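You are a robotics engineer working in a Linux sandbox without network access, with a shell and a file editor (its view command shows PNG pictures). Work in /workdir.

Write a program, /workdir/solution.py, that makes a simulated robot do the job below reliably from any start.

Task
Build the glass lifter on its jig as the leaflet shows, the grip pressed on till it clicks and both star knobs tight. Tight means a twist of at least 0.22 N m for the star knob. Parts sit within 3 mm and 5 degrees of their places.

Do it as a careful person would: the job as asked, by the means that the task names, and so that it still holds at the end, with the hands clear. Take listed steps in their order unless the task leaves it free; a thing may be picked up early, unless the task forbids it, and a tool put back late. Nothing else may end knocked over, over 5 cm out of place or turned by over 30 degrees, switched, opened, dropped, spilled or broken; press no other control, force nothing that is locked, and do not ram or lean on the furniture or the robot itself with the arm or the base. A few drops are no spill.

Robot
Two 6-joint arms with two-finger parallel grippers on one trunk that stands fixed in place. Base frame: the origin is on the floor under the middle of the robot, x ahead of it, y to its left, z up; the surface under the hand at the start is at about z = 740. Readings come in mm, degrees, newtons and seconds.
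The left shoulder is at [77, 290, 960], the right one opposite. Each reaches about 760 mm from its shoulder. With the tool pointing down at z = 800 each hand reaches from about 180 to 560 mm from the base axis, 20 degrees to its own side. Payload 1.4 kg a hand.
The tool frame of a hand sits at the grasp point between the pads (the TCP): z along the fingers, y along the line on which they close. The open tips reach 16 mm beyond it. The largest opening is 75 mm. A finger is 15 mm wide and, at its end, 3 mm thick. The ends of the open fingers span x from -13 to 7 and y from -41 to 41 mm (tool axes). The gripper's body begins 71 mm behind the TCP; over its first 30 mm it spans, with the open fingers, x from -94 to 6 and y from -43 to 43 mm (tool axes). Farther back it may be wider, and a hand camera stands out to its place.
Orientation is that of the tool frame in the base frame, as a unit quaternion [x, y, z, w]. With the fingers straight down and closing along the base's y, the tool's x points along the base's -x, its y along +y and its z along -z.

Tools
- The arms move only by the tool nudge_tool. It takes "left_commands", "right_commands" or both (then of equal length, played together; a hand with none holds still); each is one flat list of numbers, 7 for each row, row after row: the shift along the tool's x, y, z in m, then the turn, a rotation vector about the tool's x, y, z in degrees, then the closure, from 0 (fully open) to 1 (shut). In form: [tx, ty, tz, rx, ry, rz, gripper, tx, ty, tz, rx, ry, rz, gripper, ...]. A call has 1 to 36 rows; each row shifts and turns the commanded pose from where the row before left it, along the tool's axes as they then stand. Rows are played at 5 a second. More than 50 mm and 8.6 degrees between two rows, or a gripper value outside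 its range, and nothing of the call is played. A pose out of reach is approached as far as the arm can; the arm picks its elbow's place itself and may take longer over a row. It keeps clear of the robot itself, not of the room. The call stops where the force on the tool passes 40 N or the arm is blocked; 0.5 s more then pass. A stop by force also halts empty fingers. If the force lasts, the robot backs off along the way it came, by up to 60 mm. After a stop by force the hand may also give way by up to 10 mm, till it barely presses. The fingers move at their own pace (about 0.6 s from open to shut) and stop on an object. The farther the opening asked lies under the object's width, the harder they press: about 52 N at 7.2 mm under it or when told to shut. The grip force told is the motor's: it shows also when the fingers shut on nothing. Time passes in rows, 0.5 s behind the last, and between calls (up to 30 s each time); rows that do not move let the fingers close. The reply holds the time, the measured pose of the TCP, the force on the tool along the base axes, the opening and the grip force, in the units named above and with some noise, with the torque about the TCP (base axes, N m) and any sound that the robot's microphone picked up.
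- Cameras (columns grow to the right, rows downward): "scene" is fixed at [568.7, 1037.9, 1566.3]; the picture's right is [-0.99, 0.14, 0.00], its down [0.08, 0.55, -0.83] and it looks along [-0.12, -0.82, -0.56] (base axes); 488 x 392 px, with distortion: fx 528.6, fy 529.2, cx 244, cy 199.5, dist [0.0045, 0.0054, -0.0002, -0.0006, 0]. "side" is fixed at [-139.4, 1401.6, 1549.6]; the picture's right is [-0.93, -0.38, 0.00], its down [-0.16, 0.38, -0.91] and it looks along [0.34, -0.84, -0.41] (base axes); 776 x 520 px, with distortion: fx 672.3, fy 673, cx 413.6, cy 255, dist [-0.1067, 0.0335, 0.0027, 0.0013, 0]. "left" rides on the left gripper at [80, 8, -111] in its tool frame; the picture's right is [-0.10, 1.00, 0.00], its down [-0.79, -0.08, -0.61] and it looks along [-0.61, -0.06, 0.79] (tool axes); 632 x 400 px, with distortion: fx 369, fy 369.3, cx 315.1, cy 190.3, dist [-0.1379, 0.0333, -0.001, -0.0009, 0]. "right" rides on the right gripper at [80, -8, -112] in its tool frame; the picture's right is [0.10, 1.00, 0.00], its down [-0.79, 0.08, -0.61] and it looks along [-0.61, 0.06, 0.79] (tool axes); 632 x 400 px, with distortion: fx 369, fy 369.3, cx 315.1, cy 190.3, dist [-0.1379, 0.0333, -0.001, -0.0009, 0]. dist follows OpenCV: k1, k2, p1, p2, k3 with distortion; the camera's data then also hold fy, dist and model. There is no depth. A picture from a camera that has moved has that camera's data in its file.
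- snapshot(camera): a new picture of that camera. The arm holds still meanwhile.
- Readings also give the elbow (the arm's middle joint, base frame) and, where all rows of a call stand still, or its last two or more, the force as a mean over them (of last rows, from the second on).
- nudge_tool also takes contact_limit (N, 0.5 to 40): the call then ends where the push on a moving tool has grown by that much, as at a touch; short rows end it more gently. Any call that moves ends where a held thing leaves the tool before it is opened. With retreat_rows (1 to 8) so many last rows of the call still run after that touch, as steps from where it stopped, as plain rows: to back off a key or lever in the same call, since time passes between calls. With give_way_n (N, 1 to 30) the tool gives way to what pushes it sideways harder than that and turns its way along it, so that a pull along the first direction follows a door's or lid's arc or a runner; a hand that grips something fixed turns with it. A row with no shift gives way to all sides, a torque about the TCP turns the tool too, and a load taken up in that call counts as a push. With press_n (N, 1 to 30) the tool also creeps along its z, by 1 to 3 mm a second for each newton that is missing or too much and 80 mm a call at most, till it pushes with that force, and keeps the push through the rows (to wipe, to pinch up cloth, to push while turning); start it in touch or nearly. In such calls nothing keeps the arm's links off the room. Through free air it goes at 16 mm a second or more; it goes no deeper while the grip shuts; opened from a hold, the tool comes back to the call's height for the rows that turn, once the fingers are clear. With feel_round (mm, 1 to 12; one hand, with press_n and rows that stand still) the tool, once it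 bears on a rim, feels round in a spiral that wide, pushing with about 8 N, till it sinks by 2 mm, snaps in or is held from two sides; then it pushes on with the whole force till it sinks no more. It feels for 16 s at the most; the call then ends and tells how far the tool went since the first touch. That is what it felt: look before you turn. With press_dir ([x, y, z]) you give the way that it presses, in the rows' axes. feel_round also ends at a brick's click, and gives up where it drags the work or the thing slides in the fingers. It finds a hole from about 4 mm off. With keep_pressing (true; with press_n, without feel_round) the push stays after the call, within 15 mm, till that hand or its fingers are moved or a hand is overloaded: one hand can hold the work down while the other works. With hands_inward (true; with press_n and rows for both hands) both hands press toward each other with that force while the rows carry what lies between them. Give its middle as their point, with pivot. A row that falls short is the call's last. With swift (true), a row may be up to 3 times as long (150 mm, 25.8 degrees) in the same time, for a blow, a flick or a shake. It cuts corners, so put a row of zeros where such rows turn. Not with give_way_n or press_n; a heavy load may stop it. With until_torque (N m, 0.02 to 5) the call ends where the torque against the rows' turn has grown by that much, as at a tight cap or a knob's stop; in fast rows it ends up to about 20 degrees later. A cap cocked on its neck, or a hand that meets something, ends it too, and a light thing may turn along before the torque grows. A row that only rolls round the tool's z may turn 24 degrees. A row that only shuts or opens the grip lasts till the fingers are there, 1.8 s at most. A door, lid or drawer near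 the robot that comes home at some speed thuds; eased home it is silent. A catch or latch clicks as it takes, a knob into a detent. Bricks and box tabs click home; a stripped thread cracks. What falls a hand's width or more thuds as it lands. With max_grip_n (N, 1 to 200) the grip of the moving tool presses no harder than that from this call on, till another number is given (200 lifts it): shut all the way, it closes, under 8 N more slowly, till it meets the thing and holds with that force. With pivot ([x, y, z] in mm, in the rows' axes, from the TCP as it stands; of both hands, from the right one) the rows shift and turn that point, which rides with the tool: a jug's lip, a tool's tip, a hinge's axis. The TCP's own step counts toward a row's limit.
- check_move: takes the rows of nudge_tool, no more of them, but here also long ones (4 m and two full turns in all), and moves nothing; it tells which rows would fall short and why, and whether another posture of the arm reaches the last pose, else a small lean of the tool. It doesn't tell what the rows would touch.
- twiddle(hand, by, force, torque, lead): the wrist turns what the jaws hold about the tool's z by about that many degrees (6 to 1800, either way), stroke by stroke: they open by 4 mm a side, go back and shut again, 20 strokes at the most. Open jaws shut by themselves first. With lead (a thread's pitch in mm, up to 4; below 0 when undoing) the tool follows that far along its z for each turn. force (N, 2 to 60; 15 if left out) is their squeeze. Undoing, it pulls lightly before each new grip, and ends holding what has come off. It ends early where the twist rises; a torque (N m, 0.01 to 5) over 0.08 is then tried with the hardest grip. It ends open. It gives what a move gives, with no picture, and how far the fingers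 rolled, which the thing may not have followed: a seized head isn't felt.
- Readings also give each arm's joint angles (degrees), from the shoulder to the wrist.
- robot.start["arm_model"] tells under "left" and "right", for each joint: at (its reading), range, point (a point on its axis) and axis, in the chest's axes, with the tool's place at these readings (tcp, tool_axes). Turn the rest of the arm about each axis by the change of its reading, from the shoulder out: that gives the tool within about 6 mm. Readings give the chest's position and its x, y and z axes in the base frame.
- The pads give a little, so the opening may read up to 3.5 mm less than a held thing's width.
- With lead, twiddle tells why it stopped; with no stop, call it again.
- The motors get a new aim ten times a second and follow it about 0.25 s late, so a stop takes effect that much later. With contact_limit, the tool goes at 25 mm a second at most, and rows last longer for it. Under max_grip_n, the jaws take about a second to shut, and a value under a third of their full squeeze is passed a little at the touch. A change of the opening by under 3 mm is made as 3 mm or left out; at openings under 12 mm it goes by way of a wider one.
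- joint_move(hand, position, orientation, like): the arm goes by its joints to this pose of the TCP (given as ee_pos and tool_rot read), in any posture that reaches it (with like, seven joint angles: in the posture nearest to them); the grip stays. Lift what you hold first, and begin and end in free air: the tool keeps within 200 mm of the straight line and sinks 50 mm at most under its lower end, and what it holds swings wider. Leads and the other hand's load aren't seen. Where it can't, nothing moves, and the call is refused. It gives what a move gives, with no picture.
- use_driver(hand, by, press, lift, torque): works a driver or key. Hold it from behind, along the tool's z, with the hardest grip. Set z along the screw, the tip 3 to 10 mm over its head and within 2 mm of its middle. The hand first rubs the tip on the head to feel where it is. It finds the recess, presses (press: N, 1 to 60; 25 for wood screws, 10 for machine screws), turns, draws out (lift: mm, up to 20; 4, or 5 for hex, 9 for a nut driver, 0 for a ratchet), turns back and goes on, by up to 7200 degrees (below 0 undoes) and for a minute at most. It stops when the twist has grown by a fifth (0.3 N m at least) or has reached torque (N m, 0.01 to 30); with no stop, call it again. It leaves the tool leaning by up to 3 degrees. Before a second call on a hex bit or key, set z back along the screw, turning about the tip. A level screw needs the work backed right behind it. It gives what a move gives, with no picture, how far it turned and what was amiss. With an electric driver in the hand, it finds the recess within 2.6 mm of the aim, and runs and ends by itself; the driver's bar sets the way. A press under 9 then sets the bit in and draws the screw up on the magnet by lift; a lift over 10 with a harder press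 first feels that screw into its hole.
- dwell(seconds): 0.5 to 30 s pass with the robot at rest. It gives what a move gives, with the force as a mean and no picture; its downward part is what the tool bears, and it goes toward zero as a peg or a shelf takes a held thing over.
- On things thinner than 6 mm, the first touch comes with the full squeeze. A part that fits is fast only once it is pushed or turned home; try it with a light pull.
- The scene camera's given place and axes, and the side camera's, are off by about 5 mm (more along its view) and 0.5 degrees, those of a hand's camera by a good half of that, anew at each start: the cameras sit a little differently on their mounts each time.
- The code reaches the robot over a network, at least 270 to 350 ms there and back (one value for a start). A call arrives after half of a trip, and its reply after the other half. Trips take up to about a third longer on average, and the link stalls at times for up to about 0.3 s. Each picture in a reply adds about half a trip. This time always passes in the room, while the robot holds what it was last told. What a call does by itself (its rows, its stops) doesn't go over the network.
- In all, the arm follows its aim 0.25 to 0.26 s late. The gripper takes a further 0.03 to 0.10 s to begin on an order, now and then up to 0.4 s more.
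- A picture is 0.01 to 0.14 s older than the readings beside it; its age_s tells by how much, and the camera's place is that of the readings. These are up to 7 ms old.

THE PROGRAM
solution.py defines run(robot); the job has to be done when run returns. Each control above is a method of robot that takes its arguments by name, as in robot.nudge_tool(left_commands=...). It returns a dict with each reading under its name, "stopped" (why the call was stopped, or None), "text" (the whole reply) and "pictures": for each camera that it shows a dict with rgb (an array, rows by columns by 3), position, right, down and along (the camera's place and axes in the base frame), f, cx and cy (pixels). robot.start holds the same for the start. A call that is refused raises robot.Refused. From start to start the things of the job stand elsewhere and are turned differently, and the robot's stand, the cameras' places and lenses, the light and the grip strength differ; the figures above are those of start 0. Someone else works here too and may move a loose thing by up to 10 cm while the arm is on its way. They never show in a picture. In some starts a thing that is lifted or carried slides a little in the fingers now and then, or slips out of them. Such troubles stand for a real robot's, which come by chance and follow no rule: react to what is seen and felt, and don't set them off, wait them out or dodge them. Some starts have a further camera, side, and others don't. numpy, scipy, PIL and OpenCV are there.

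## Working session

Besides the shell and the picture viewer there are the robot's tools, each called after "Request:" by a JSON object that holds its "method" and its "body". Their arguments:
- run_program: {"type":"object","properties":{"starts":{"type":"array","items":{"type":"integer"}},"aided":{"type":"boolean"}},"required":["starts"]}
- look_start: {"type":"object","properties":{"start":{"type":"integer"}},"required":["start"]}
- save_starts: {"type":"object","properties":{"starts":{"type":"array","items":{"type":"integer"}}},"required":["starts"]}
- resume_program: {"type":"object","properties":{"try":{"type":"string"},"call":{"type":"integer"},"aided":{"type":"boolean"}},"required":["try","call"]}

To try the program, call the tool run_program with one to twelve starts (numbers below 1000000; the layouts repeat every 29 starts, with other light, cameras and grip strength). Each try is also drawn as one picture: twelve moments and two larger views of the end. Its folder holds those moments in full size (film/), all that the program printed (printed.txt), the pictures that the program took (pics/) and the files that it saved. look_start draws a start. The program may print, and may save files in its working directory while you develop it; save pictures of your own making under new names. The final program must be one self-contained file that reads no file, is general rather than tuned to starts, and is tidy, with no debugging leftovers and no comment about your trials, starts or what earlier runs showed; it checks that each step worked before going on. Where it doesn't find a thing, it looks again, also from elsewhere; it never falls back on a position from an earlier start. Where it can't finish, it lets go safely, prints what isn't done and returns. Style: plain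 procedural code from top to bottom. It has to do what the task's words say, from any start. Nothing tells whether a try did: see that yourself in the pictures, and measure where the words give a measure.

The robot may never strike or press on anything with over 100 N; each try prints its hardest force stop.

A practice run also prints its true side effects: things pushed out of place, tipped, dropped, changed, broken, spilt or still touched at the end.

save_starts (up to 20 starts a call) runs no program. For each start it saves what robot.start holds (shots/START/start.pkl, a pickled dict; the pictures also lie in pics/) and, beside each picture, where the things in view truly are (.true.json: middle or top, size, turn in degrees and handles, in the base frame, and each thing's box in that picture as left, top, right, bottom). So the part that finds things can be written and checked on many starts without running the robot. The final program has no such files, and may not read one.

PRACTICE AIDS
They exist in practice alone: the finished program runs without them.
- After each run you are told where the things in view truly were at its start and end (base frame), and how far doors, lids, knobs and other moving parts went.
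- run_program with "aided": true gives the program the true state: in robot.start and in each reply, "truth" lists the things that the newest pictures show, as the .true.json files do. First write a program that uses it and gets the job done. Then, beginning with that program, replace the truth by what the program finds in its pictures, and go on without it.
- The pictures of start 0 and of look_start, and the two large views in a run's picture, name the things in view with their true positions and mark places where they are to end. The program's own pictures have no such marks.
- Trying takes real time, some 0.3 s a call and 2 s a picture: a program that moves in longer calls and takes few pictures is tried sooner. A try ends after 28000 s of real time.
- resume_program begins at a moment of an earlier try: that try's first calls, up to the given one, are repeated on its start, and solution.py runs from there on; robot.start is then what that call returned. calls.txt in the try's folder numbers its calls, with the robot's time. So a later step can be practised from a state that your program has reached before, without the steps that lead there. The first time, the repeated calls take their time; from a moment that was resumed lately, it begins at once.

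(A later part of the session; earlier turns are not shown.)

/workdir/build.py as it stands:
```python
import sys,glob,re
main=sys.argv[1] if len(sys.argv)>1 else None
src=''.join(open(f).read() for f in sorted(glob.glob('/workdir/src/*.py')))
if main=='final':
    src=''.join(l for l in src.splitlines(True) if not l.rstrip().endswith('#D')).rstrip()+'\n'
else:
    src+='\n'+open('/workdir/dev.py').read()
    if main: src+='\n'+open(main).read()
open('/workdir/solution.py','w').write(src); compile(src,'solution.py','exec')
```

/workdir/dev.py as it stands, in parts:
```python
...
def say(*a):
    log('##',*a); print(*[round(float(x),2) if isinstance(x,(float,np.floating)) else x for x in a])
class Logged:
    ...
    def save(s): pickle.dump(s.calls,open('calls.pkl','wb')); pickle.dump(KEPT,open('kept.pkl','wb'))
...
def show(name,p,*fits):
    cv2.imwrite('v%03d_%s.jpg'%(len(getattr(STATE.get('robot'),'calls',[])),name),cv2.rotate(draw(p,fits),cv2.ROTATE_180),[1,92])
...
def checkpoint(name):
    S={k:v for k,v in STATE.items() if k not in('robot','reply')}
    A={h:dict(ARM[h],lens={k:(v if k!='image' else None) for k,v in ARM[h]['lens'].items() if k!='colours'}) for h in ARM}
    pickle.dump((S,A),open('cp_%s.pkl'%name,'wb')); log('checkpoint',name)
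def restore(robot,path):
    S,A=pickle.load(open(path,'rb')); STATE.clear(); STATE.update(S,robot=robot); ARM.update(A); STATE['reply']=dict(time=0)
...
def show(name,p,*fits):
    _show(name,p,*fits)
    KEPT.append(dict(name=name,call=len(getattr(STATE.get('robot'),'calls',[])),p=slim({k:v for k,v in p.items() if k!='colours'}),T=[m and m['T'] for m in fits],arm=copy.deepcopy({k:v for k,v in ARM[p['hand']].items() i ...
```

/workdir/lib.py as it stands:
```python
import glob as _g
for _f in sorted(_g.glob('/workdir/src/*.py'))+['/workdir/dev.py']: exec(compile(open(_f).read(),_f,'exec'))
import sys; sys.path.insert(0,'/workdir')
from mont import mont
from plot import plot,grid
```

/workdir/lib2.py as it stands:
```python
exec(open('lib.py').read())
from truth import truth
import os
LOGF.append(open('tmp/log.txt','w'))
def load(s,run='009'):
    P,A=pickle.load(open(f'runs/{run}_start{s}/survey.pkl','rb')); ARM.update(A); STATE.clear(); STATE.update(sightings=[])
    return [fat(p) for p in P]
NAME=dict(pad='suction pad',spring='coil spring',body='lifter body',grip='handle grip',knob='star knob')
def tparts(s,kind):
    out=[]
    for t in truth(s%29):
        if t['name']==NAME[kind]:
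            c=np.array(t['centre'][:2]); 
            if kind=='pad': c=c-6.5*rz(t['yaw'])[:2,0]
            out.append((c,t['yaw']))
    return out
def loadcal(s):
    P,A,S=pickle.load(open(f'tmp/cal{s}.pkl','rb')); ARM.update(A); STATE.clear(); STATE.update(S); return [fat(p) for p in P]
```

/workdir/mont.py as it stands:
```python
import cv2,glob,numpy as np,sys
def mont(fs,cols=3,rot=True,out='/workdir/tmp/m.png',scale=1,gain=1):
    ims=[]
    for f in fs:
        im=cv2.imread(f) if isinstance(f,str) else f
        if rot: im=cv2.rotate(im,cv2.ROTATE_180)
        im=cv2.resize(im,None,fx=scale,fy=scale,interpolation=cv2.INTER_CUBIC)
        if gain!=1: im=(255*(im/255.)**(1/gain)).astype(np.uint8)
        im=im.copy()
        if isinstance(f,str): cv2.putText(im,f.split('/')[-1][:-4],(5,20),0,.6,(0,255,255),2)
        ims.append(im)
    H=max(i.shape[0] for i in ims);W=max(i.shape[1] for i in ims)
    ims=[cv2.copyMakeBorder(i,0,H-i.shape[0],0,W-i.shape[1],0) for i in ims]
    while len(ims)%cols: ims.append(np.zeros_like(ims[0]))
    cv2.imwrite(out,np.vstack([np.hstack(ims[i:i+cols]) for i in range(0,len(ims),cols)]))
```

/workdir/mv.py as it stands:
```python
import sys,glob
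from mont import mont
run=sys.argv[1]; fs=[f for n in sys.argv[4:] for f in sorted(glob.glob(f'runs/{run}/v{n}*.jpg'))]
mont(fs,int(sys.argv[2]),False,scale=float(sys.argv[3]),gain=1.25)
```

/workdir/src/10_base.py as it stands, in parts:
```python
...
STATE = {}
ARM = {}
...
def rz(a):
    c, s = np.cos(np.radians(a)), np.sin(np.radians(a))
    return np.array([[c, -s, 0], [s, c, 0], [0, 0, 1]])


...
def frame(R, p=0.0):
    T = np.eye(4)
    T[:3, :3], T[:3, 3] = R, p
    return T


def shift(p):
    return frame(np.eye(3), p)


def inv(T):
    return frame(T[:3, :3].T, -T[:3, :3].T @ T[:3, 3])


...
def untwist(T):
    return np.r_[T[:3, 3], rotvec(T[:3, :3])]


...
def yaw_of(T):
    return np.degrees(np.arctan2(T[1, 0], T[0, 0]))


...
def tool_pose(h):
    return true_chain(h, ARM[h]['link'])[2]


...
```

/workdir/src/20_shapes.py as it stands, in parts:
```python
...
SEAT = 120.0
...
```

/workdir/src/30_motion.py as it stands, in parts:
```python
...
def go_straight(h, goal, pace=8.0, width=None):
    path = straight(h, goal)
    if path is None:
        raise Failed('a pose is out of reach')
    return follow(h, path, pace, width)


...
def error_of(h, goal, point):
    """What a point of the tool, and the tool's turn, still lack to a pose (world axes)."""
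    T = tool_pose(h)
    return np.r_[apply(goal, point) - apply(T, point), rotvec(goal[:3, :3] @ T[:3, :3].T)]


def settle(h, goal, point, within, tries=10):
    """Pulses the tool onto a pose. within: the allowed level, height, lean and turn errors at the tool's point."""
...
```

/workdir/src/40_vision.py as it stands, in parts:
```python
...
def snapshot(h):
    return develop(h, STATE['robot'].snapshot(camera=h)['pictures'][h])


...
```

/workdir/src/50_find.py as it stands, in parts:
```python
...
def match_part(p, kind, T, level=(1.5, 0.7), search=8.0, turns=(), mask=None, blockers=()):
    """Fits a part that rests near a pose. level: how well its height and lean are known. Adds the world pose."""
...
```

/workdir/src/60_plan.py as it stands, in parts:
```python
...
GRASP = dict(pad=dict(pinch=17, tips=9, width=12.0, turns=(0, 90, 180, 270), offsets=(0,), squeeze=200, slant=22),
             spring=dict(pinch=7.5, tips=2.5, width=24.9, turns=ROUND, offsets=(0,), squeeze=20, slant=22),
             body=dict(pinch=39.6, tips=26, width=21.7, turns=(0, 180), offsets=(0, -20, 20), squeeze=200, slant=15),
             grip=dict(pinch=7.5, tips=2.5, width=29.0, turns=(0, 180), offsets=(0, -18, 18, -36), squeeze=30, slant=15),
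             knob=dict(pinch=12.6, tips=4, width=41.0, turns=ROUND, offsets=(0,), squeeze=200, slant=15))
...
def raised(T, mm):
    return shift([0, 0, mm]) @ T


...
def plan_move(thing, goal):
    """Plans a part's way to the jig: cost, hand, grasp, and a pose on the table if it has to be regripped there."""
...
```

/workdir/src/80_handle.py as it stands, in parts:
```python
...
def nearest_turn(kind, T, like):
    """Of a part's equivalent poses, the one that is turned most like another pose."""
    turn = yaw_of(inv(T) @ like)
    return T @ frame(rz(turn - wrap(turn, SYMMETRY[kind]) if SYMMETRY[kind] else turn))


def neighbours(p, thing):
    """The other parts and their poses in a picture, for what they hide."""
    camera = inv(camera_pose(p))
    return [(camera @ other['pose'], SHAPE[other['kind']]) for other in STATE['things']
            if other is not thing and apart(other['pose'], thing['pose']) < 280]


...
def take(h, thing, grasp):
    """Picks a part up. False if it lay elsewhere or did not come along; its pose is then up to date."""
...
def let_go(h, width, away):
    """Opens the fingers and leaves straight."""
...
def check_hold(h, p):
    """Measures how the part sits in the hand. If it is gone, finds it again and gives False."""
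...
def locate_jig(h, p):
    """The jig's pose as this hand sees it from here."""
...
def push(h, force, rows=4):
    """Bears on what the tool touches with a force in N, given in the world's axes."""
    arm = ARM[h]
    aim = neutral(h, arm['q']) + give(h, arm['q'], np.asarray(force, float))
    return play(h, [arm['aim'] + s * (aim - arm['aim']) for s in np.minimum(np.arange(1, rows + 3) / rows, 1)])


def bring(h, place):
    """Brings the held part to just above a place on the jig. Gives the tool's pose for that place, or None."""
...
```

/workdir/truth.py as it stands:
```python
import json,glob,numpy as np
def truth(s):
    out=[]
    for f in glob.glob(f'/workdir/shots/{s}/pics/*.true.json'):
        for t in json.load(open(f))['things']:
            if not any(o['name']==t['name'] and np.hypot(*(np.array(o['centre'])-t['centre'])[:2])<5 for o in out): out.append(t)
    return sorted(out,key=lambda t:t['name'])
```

View /workdir/tmp/m.png

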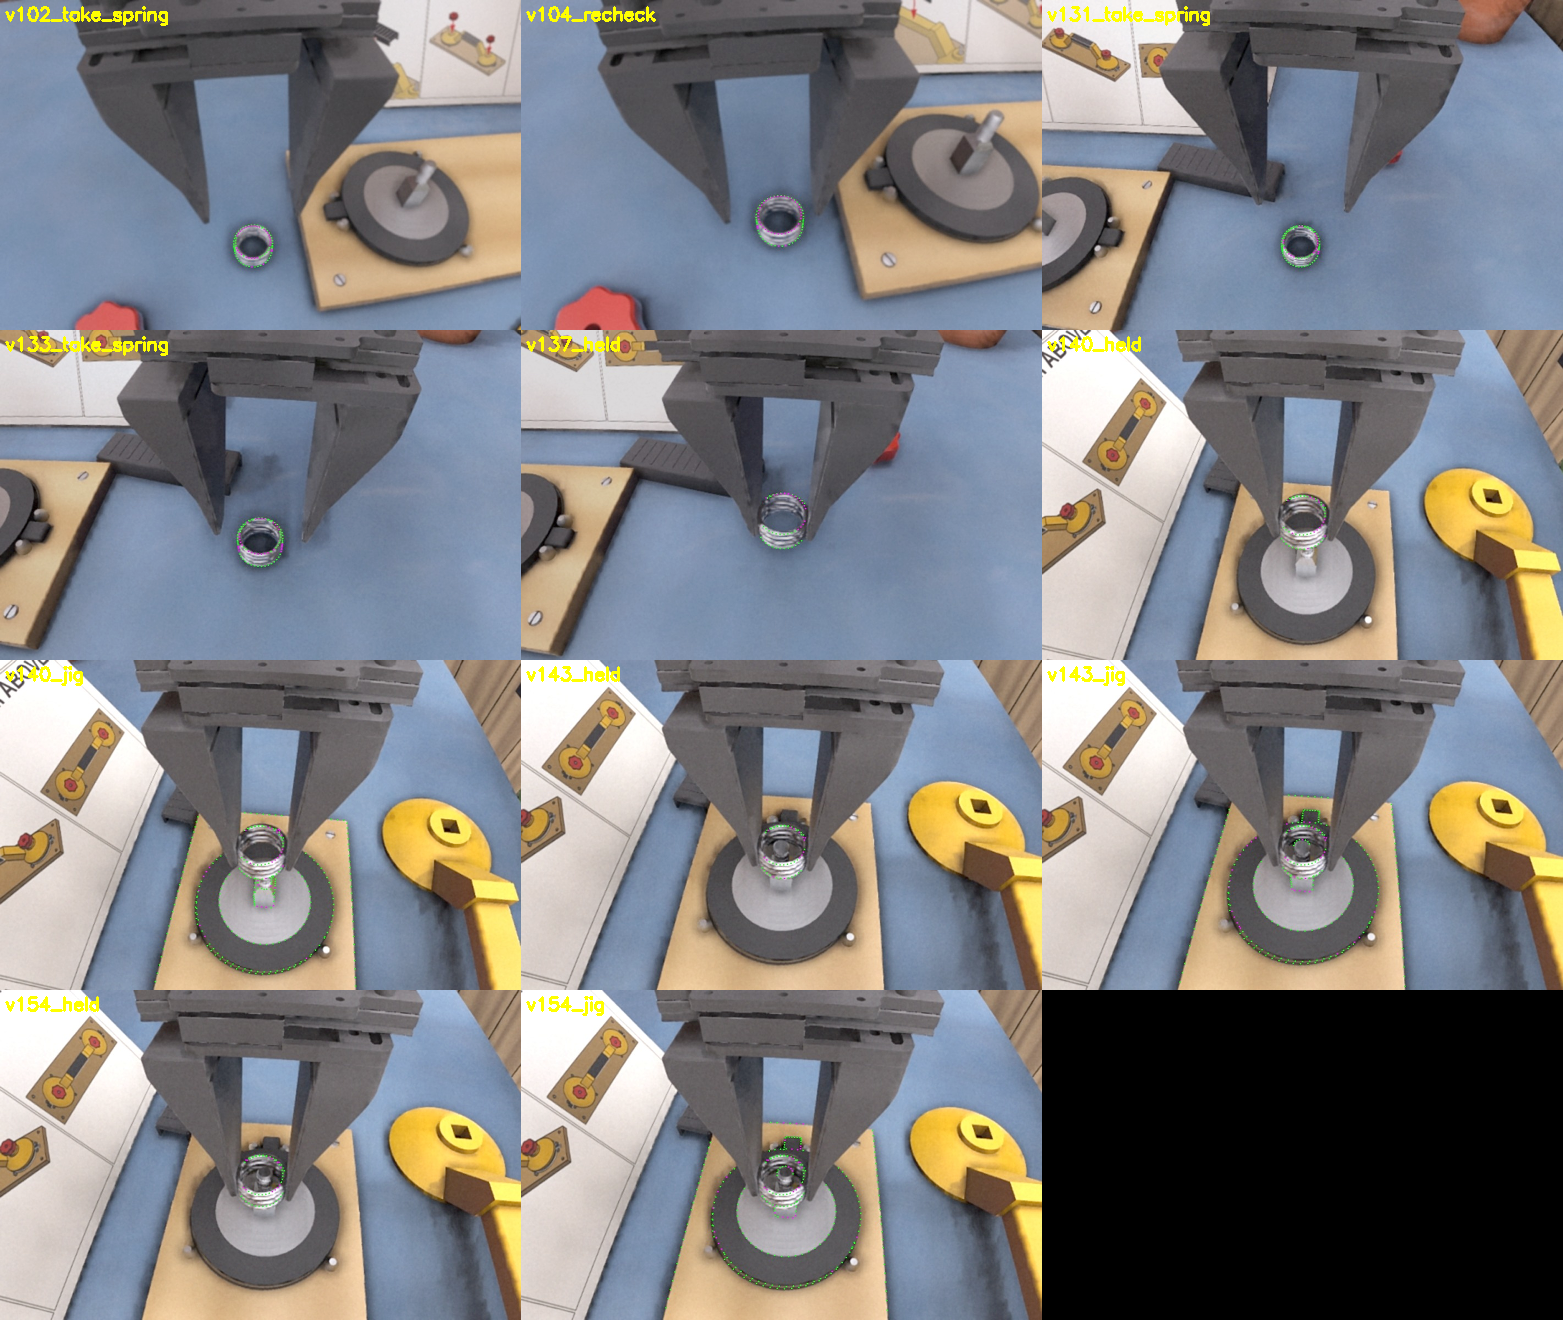

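```bash
cd /workdir && tail -5 runs/012_start9/calls.txt && tail -5 runs/012_start9/log.txt && cat > m_b.py <<'E'
def seat(kind,e):
    z=dict(pad=0,spring=6,body=8,grip=48,knob=42)[kind]
    return frame(rz(90-90*e),[0 if kind in('body','grip') else e*SEAT,0,z])
def run(robot):
    robot=Logged(robot); restore(robot,'/workdir/runs/012_start9/cp_body.pkl')
    try:
        t=[t for t in STATE['things'] if t['kind']=='grip'][0]; kind='grip'; place=seat('grip',1)
        for attempt in range(4):
            c,h,g,stop=plan_move(t,STATE['jig']@place); say('plan',kind,c,h,stop is not None)
            if take(h,t,g): break
        arm=ARM[h]; goal=bring(h,place); pt=arm['in hand'][:3,3]
        checkpoint('gripready')
        go_straight(h,raised(goal,4),2.5); say('down',error_of(h,goal,pt))
        for f in (3,6,10,15,20):
            r=push(h,[0,0,-f]); say('push',f,error_of(h,goal,pt),r[h+'_force'],r[h+'_width'])
            p=snapshot(h); check_hold(h,p); J=locate_jig(h,p); say(untwist(inv(J)@tool_pose(h)@arm['in hand']))
        push(h,[0,0,0],2)
        t['pose']=tool_pose(h)@arm['in hand']
        let_go(h,GRASP[kind]['width']+10,raised(goal,40))
        p=snapshot(h); J=locate_jig(h,p)
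        m=match_part(p,kind,t['pose'],(3,2),5,(),None,neighbours(p,t)); show('placed',p,m)
        say(untwist(inv(J)@m['pose']),m['score'])
        checkpoint('grip')
    except Exception: say(traceback.format_exc()[-700:])
    robot.save()
E
python build.py m_b.py && echo built
```

```text
183 461.5 s nudge_tool
184 463.2 s nudge_tool
185 465.0 s nudge_tool
186 468.9 s nudge_tool
187 469.3 s snapshot
183  461.5 push 8 [-1.18 -1.51 -0.74 -0.23 -0.2   0.28] [0.2, -0.4, -0.8] aim-q [ 0.28  0.89  1.11 -1.    0.36  0.08] tau [-0.21  0.34  0.21  0.02 -0.07 -0.02]
186  468.9 right follow miss [-0.08  0.68 -0.2   0.1   0.38 -0.04] [ 0.2 -1.  -1.   1.  -0.5  0.3] 15
187  468.9 right jig [ 2.27  1.38 -0.78  0.06 -0.18 -0.07] 0.64 130
187  468.9 ## body placed [-0.89  0.35 -1.17 -0.09 -0.14 -0.23] 0.84
187  468.9 checkpoint body
built
```

Request:
{"method": "resume_program", "body": {"try": "012_start9", "call": 187}}

```text
start 9: the program ran to its end; ended at 543 s after 42 calls; force stops 0; side effects: none; picture: runs/013_start9/film.png
truly, at the start (base frame, mm): suction pad middle [558.0, 256.0, 763.0], turned -26.0 degrees; coil spring middle [389.0, 149.0, 747.0], turned 81.0 degrees; suction pad middle [264.0, -448.0, 763.0], turned -58.0 degrees; coil spring middle [413.0, -381.0, 747.0], turned -139.0 degrees; lifter body middle [270.0, -148.0, 766.0], turned -91.0 degrees; handle grip middle [473.0, -312.0, 747.0], turned -100.0 degrees; star knob middle [338.0, 235.0, 749.0], turned -109.0 degrees; star knob middle [506.0, -439.0, 749.0], turned -92.0 degrees; leaflet middle [611.0, -128.0, 873.0], turned -91.0 degrees
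truly, at the end (base frame, mm): suction pad middle [405.0, 47.0, 775.0], turned 90.0 degrees; coil spring middle [389.0, 149.0, 747.0], turned 81.0 degrees; suction pad middle [405.0, -207.0, 775.0], turned -90.0 degrees; lifter body middle [405.0, -80.0, 785.0], turned -90.0 degrees; handle grip middle [405.0, -79.0, 811.0], turned -91.0 degrees; star knob middle [338.0, 235.0, 749.0], turned -109.0 degrees; star knob middle [506.0, -439.0, 749.0], turned -92.0 degrees; leaflet middle [611.0, -128.0, 873.0], turned -91.0 degrees
plan grip 0.77 right False
down [-0.75 -0.1  -8.74  0.05 -0.28  0.23]
push 3 [-0.62 -0.   -8.64  0.07 -0.31  0.23] [0.2, 0.1, 2.3] 28.6
[ 0.4  -0.65 57.3   0.43 -0.64 -0.3 ]
push 6 [-0.6  -0.03 -8.61  0.06 -0.31  0.23] [-0.9, -0.2, 4.7] 28.6
[ 0.53 -0.66 57.31  0.43 -0.34 -0.21]
push 10 [-0.47 -0.24 -7.35 -0.06 -0.28  0.23] [-1.8, -1.8, 7.1] 28.6
[ 0.33 -0.58 55.88  0.83 -2.08 -0.23]
push 15 [ 0.15 -0.05 -3.63  0.02 -0.41  0.66] [0.6, 0.7, 11.6] 28.6
[-0.06 -0.21 53.01  0.64 -6.32 -1.05]
push 20 [ 0.37  0.09 -2.81  0.07 -0.49  0.66] [-1.0, -0.8, 18.3] 28.6
[-0.83 -0.28 53.21  0.53 -7.05 -1.2 ]
[ 0.09 -0.25 53.39  0.73 -6.78 -1.12] 0.95
```

```bash
cd /workdir && ls runs/013_start9 | grep jpg | tr '\n' ' '; grep -v "follow miss\|pulse" runs/013_start9/log.txt | cut -c1-200 | head -60; python mv.py 013_start9 3 0.55 002 004 009 011_j 014_j 02\*_j 03\*_j 04
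```

```text
v002_take_grip.jpg v004_take_grip.jpg v011_held.jpg v013_held.jpg v013_jig.jpg v016_held.jpg v016_jig.jpg v027_held.jpg v027_jig.jpg v030_held.jpg v030_jig.jpg v032_held.jpg v032_jig.jpg v034_held.jpg v034_jig.jpg v036_held.jpg v036_jig.jpg v038_held.jpg v038_jig.jpg v042_jig.jpg v042_placed.jpg   0    0.0 ## plan grip 0.77 right False
  0    0.0 right route 1 8.64
  2  473.5 right take grip [ 0.97  0.69  2.46  0.06 -0.22  0.1 ] 0.98 89
  4  476.9 right take grip [-0.32  0.81  2.88 -0.01 -0.42  0.08] 0.99 90
  9  487.7 right closed 28.6 error [-0.14  0.26  0.49 -0.13  0.07 -0.26] after [-0.19  0.06  0.49 -0.09  0.06 -0.26]
 11  490.6 right held grip 28.6 [-1.2   0.36  1.58  0.77  1.38  0.21] 0.92 49
 11  490.6 right best turn 0.35
 11  490.6 right route 3 0.0
 13  497.3 right held grip 28.6 [-0.56 -0.03  0.2   0.01  0.66  0.1 ] 1.0 56
 13  497.3 right jig [ 1.39  0.82 -0.7   0.04 -0.29 -0.17] 0.99 169
 13  497.3 right bring 15 goal moved [-0.47  0.79  0.55 -0.04 -0.95  0.07]
 16  503.1 right held grip 28.6 [-0.21 -0.09  0.01 -0.53  0.13 -0.01] 0.96 54
 16  503.1 right jig [ 2.02  1.3   0.51  0.01 -0.29 -0.15] 0.97 156
 16  503.1 right bring 12 goal moved [-0.47  0.62 -1.18  0.56 -0.13 -0.01]
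 27  518.6 right held grip 28.6 [ 0.17 -0.02  0.11 -0.17 -0.3  -0.02] 0.98 55
 27  518.6 right jig [ 2.85  1.96 -0.18  0.15 -0.45 -0.11] 0.98 163
 27  518.6 right bring None goal moved [-0.79  0.51  0.62  0.03  0.14 -0.02]
 27  518.6 right ready [-0.53  0.56 -1.39 -0.03 -1.    0.24]
 27  518.6 checkpoint gripready
 28  522.4 ## down [-0.75 -0.1  -8.74  0.05 -0.28  0.23]
 29  524.5 ## push 3 [-0.62 -0.   -8.64  0.07 -0.31  0.23] [0.2, 0.1, 2.3] 28.6
 30  524.5 right held grip 28.6 [ 0.03 -0.04 -0.01 -0.12 -0.6  -0.04] 0.94 51
 30  524.5 right jig [ 2.59  2.01 -0.8   0.14 -0.35 -0.01] 0.96 154
 30  524.5 ## [ 0.4  -0.65 57.3   0.43 -0.64 -0.3 ]
 31  527.2 ## push 6 [-0.6  -0.03 -8.61  0.06 -0.31  0.23] [-0.9, -0.2, 4.7] 28.6
 32  527.2 right held grip 28.6 [-0.23 -0.01 -0.08  0.01  0.31 -0.08] 0.98 54
 32  527.2 right jig [ 2.6   2.03 -0.76  0.13 -0.35 -0.01] 0.96 154
 32  527.2 ## [ 0.53 -0.66 57.31  0.43 -0.34 -0.21]
 33  530.0 ## push 10 [-0.47 -0.24 -7.35 -0.06 -0.28  0.23] [-1.8, -1.8, 7.1] 28.6
 34  530.0 right held grip 28.6 [ 0.65 -0.04  0.18 -0.45 -1.65 -0.04] 0.94 47
 34  530.0 right jig [ 2.96  2.21 -0.69  0.15 -0.37  0.06] 0.98 162
 34  530.0 ## [ 0.33 -0.58 55.88  0.83 -2.08 -0.23]
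 35  532.7 ## push 15 [ 0.15 -0.05 -3.63  0.02 -0.41  0.66] [0.6, 0.7, 11.6] 28.6
 36  532.7 right held grip 28.6 [ 1.57  0.01 -0.16  0.29 -4.39  0.3 ] 1.0 47
 36  532.7 right jig [ 3.16  2.36 -1.16  0.18 -0.46  0.14] 0.99 150
 36  532.7 ## [-0.06 -0.21 53.01  0.64 -6.32 -1.05]
 37  535.4 ## push 20 [ 0.37  0.09 -2.81  0.07 -0.49  0.66] [-1.0, -0.8, 18.3] 28.6
 38  535.4 right held grip 28.6 [ 1.   -0.04 -0.18  0.08 -0.72  0.13] 0.98 48
 38  535.4 right jig [ 2.99  2.68 -1.98  0.28 -0.4   0.17] 0.98 148
 38  535.4 ## [-0.83 -0.28 53.21  0.53 -7.05 -1.2 ]
 42  542.6 right jig [ 3.23  2.07 -0.7   0.05 -0.35 -0.05] 0.77 205
 42  542.6 ## [ 0.09 -0.25 53.39  0.73 -6.78 -1.12] 0.95
 42  542.6 checkpoint grip
```

View /workdir/tmp/m.png

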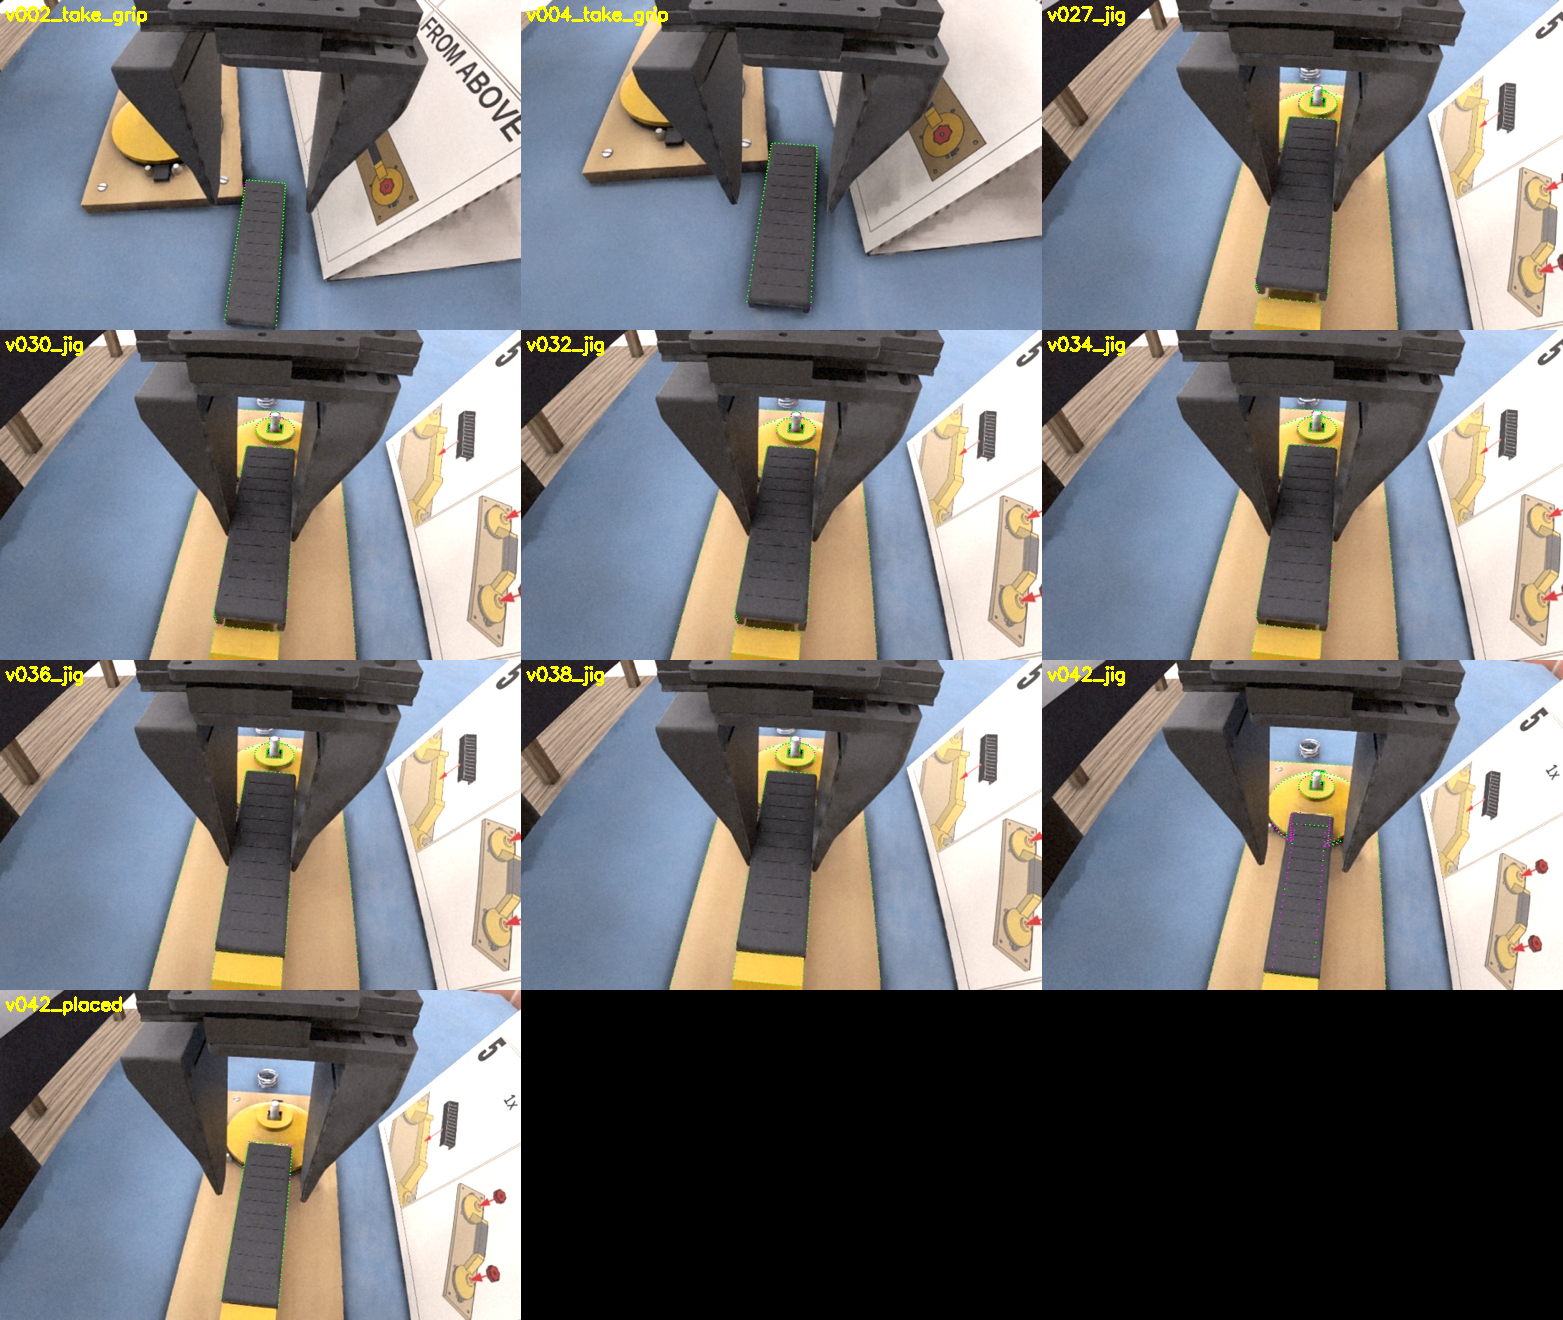

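```bash
cd /workdir && head -2 runs/013_start9/calls.txt; tail -2 runs/013_start9/calls.txt; cat > m_b.py <<'E'
def seat(kind,e):
    z=dict(pad=0,spring=6,body=8,grip=48,knob=42)[kind]
    return frame(rz(90-90*e),[0 if kind in('body','grip') else e*SEAT,0,z])
def run(robot):
    robot=Logged(robot); restore(robot,'/workdir/runs/013_start9/cp_gripready.pkl')
    try:
        h='right'; arm=ARM[h]; t=arm['held']; kind='grip'; body=[t for t in STATE['things'] if t['kind']=='body'][0]
        say(body['mounted'][:3,3],yaw_of(body['mounted']))
        pt=arm['in hand'][:3,3]
        for k in range(2):
            p=snapshot(h); check_hold(h,p); J=locate_jig(h,p)
            place=nearest_turn('grip',J@body['mounted']@shift([0,0,40]),tool_pose(h)@arm['in hand'])
            goal=place@inv(arm['in hand']); say('err',error_of(h,goal,pt))
            if k==0: settle(h,raised(goal,15),pt,(0.3,2,0.8,0.8))
        go_straight(h,raised(goal,4),2.5); say('down',error_of(h,goal,pt))
        for f in (3,6,10,15,20,26):
            r=push(h,[0,0,-f]); say('push',f,error_of(h,goal,pt),r[h+'_force'],r[h+'_width'],r['text'].split('\n')[-1][:60])
            p=snapshot(h); check_hold(h,p); J=locate_jig(h,p); say(untwist(inv(J)@tool_pose(h)@arm['in hand']))
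        push(h,[0,0,0],2)
        t['pose']=tool_pose(h)@arm['in hand']
        let_go(h,GRASP[kind]['width']+10,raised(goal,40))
        p=snapshot(h); J=locate_jig(h,p)
        m=match_part(p,kind,t['pose'],(3,2),5,(),None,neighbours(p,t)); show('placed',p,m)
        say(untwist(inv(J)@m['pose']),m['score'])
        checkpoint('grip')
    except Exception: say(traceback.format_exc()[-700:])
    robot.save()
E
python build.py m_b.py && echo built
```

```text
1 0.9 s joint_move
2 2.0 s joint_move
228 542.6 s nudge_tool
229 543.0 s snapshot
built
```

Request:
{"method": "resume_program", "body": {"try": "013_start9", "call": 214}}

```text
start 9: the program ran to its end; ended at 562 s after 29 calls; force stops 0; side effects: none; picture: runs/014_start9/film.png
truly, at the start (base frame, mm): suction pad middle [558.0, 256.0, 763.0], turned -26.0 degrees; coil spring middle [389.0, 149.0, 747.0], turned 81.0 degrees; suction pad middle [264.0, -448.0, 763.0], turned -58.0 degrees; coil spring middle [413.0, -381.0, 747.0], turned -139.0 degrees; lifter body middle [270.0, -148.0, 766.0], turned -91.0 degrees; handle grip middle [473.0, -312.0, 747.0], turned -100.0 degrees; star knob middle [338.0, 235.0, 749.0], turned -109.0 degrees; star knob middle [506.0, -439.0, 749.0], turned -92.0 degrees; leaflet middle [611.0, -128.0, 873.0], turned -91.0 degrees
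truly, at the end (base frame, mm): suction pad middle [405.0, 47.0, 775.0], turned 90.0 degrees; coil spring middle [389.0, 149.0, 747.0], turned 81.0 degrees; suction pad middle [404.0, -207.0, 775.0], turned -90.0 degrees; lifter body middle [405.0, -80.0, 785.0], turned -90.0 degrees; handle grip middle [404.0, -80.0, 806.0], turned -90.0 degrees; star knob middle [338.0, 235.0, 749.0], turned -109.0 degrees; star knob middle [506.0, -439.0, 749.0], turned -92.0 degrees; leaflet middle [611.0, -128.0, 873.0], turned -91.0 degrees
[-0.89  0.35  6.83] -0.23
err [ -0.95  -0.23 -14.79   0.13  -0.88   0.01]
err [  0.02   0.03 -13.51   0.36  -0.88   1.14]
down [-1.28 -0.49 -9.97 -0.18  0.31 -0.16]
push 3 [-1.26 -0.47 -9.94 -0.18  0.31 -0.18] [0.7, 0.1, 1.9] 28.6 chest axes: [[1.0, 0.0, 0.0], [0.0, 1.0, 0.0], [0.0, 0.0, 1.
[ 0.04 -1.2  57.73 -0.26 -0.48  0.01]
push 6 [-1.33 -0.52 -9.75 -0.2   0.34 -0.18] [-0.6, 0.0, 3.1] 28.6 chest axes: [[1.0, 0.0, 0.0], [0.0, 1.0, 0.0], [0.0, 0.0, 1.
[ 0.11 -1.24 57.6  -0.68 -0.45 -0.02]
push 10 [-1.31 -0.5  -9.41 -0.21  0.35 -0.18] [-0.2, -0.6, 4.5] 28.6 chest axes: [[1.0, 0.0, 0.0001], [0.0, 1.0, 0.0], [-0.0001, 
[ 0.23 -1.15 56.93  0.09 -1.12  0.04]
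push 15 [-1.15 -0.48 -8.62 -0.23  0.33 -0.24] [0.4, -0.2, 12.8] 28.6 chest axes: [[1.0, 0.0, 0.0002], [0.0, 1.0, 0.0], [-0.0002, 
[ 0.17 -1.16 56.65 -0.1  -1.27  0.06]
push 20 [-0.95 -0.34 -7.9  -0.19  0.27 -0.25] [1.5, 0.1, 17.3] 28.6 chest axes: [[1.0, 0.0, 0.0002], [0.0, 1.0, -0.0001], [-0.00
[ 0.13 -1.15 56.73  0.06 -1.21  0.1 ]
push 26 [-0.36 -0.04 -6.63 -0.13  0.13 -0.25] [0.8, 0.3, 22.0] 28.6 chest axes: [[1.0, 0.0, 0.0003], [0.0, 1.0, -0.0001], [-0.00
[ 0.42 -1.18 56.23  0.5  -1.26  0.16]
[ 4.49  0.51 49.27 -0.46 -0.46 -0.28] 0.76
```

```bash
cd /workdir && ls runs/014_start9 | grep jpg | tr '\n' ' '; grep  "reply\|pulse\|jig" runs/014_start9/log.txt | cut -c1-200 | head -60; python mv.py 014_start9 3 0.55 001_j 01\*_j 02\*_j 029_p
```

```text
v001_held.jpg v001_jig.jpg v012_held.jpg v012_jig.jpg v015_held.jpg v015_jig.jpg v017_held.jpg v017_jig.jpg v019_held.jpg v019_jig.jpg v021_held.jpg v021_jig.jpg v023_held.jpg v023_jig.jpg v025_held.jpg v025_jig.jpg v029_jig.jpg v029_placed.jpg   1    0.0 right jig [ 2.9   2.   -0.29  0.13 -0.47 -0.11] 0.98 162
  2  521.3 right pulse [ 0.    0.19  0.    0.    0.   -0.8 ] -> [ 0.08  0.24 -0.02 -0.02 -0.06 -0.88]
  3  522.8 right pulse [ 0.    0.    0.    0.    0.   -0.02] -> [ 0.   -0.01 -0.    0.01 -0.   -0.  ]
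  4  524.2 right pulse [ 0.    0.    0.    0.    0.   -0.03] -> [ 0.01  0.   -0.   -0.    0.   -0.  ]
  5  525.7 right pulse [ 0.    0.    0.    0.    0.   -0.05] -> [-0.01 -0.01 -0.01 -0.   -0.   -0.3 ]
  6  527.2 right pulse [0.   0.   0.   0.   0.   0.32] -> [-0.04  0.01  0.01  0.02  0.08  0.39]
  7  528.7 right pulse [ 0.   0.   0.   0.   0.  -0.2] -> [-0.07 -0.01 -0.    0.   -0.01 -0.39]
  8  530.2 right pulse [0.   0.   0.   0.   0.   0.31] -> [-0.05 -0.02 -0.03 -0.02 -0.    0.18]
  9  531.6 right pulse [0.   0.   0.   0.   0.   0.05] -> [-0.    0.01 -0.03  0.06 -0.01  0.13]
 10  533.1 right pulse [ 0.    0.    0.    0.    0.   -0.33] -> [ 0.14 -0.    0.02 -0.07 -0.07 -0.42]
 11  534.6 right pulse [0.  0.  0.  0.  0.  0.2] -> [-0.06 -0.    0.    0.01  0.08  0.11]
 12  534.6 right jig [ 2.88  1.69  0.2   0.03 -0.45 -0.09] 0.98 165
 15  540.6 right jig [ 2.46  2.12 -0.78  0.21 -0.4  -0.2 ] 0.98 165
 17  543.3 right jig [ 2.5   2.02 -0.89  0.18 -0.4  -0.18] 0.98 165
 19  546.0 right jig [ 2.53  2.06 -0.69  0.15 -0.37 -0.18] 0.97 163
 21  548.8 right jig [ 2.51  2.25 -1.15  0.17 -0.37 -0.09] 0.98 165
 23  551.6 right jig [ 2.34  2.49 -1.82  0.23 -0.33 -0.07] 0.97 164
 25  554.3 right jig [ 1.94  3.35 -2.62  0.33 -0.26 -0.05] 0.97 162
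 29  561.4 right jig [ 3.12  2.2  -0.84  0.12 -0.37  0.04] 0.8 230
```

View /workdir/tmp/m.png

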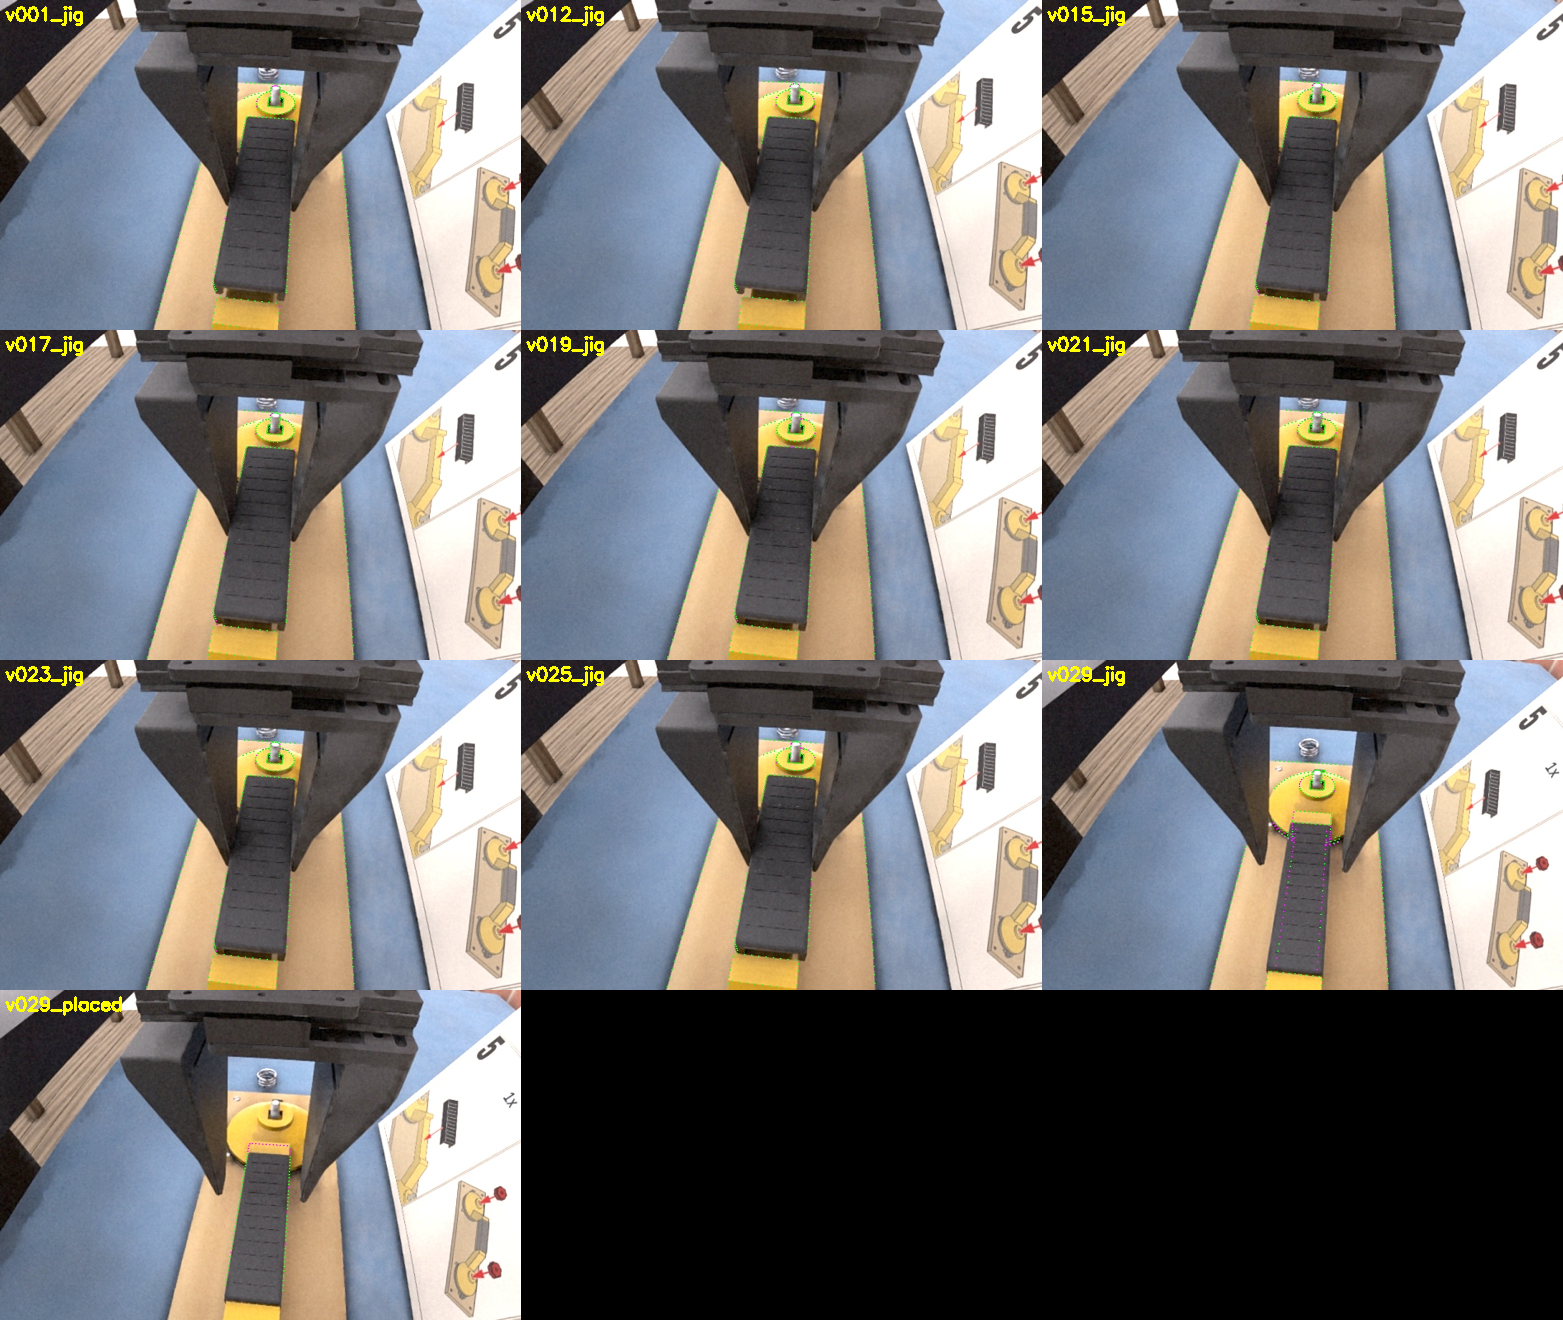

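```bash
cd /workdir && cat > t20.py <<'E'
exec(open('lib2.py').read())
for s in range(0,20,3): print([(t['name'][:8],t['size']) for t in truth(s) if t['name'] in('handle grip','lifter body')])
ims=[]
for run,calls in (('013_start9',(27,30,38,42)),('014_start9',(12,15,25,29))):
    K=pickle.load(open(f'runs/{run}/kept.pkl','rb'))
    for c in calls:
        k=[k for k in K if k['call']==c][0]
        im=cv2.rotate((255*(k['p']['image']/255.)**0.6).astype(np.uint8)[...,::-1],cv2.ROTATE_180)
        a=im[310:400,245:375]; b=im[100:190,265:395]
        ims.append(cv2.resize(np.vstack([b,a]),None,fx=3,fy=3,interpolation=cv2.INTER_CUBIC))
cv2.imwrite('tmp/m.png',np.vstack([np.hstack(ims[:4]),np.hstack(ims[4:])]))
E
python t20.py
```

```text
[('handle g', [99.0, 29.0, 14.0]), ('lifter b', [332.0, 92.0, 52.0])]
[('handle g', [99.0, 29.0, 14.0]), ('lifter b', [332.0, 92.0, 52.0])]
[('handle g', [99.0, 29.0, 14.0]), ('lifter b', [332.0, 92.0, 52.0])]
[('handle g', [99.0, 29.0, 14.0]), ('lifter b', [332.0, 92.0, 52.0])]
[('handle g', [99.0, 29.0, 14.0]), ('lifter b', [332.0, 92.0, 52.0])]
[('handle g', [99.0, 29.0, 14.0]), ('lifter b', [332.0, 92.0, 52.0])]
[('handle g', [99.0, 29.0, 14.0]), ('lifter b', [332.0, 92.0, 52.0])]
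```

View /workdir/tmp/m.png

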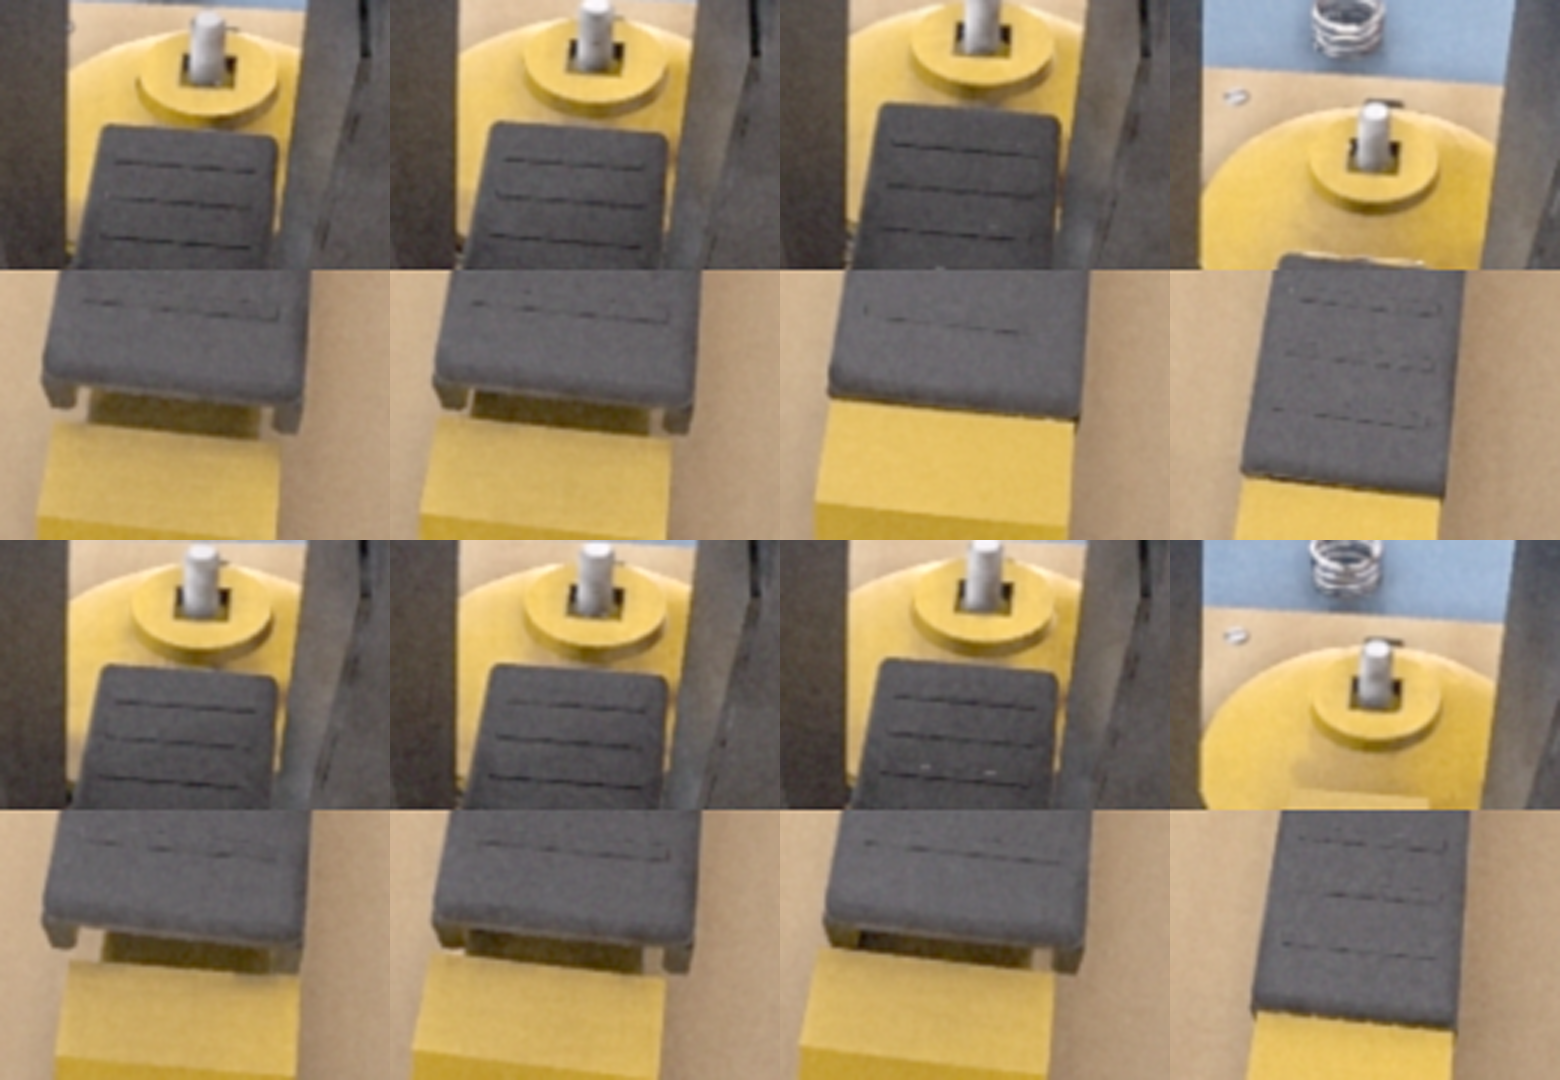

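```bash
cd /workdir && cat > m_b.py <<'E'
def run(robot):
    robot=Logged(robot); restore(robot,'/workdir/runs/013_start9/cp_gripready.pkl')
    try:
        h='right'; arm=ARM[h]; t=arm['held']; kind='grip'; body=[t for t in STATE['things'] if t['kind']=='body'][0]
        pt=arm['in hand'][:3,3]
        p=snapshot(h); check_hold(h,p); J=locate_jig(h,p)
        B=nearest_turn('grip',J@body['mounted'],tool_pose(h)@arm['in hand'])
        say('axes',B[:3,0])
        for x,y in ((4,3),(2,3),(1,3),(0,3),(-1,3),(-2,3),(-3,3),(-5,3)):
            goal=B@shift([x,y,40])@inv(arm['in hand'])
            go_straight(h,raised(goal,19),3); go_straight(h,raised(goal,15),2); settle(h,raised(goal,14),pt,(0.4,1.5,1.2,1.2),5)
            a=untwist(inv(B)@tool_pose(h)@arm['in hand'])
            go_straight(h,raised(goal,4),2.0); r=push(h,[0,0,-4])
            b=untwist(inv(B)@tool_pose(h)@arm['in hand'])
            p=snapshot(h); J=locate_jig(h,p); B2=nearest_turn('grip',J@body['mounted'],B)
            say(x,y,a[:3],b[:3],untwist(inv(B2)@tool_pose(h)@arm['in hand']),r[h+'_force'])
            go_straight(h,raised(tool_pose(h),10),3)
    except Exception: say(traceback.format_exc()[-700:])
    robot.save()
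E
python build.py m_b.py && echo built
```

```text
built
```

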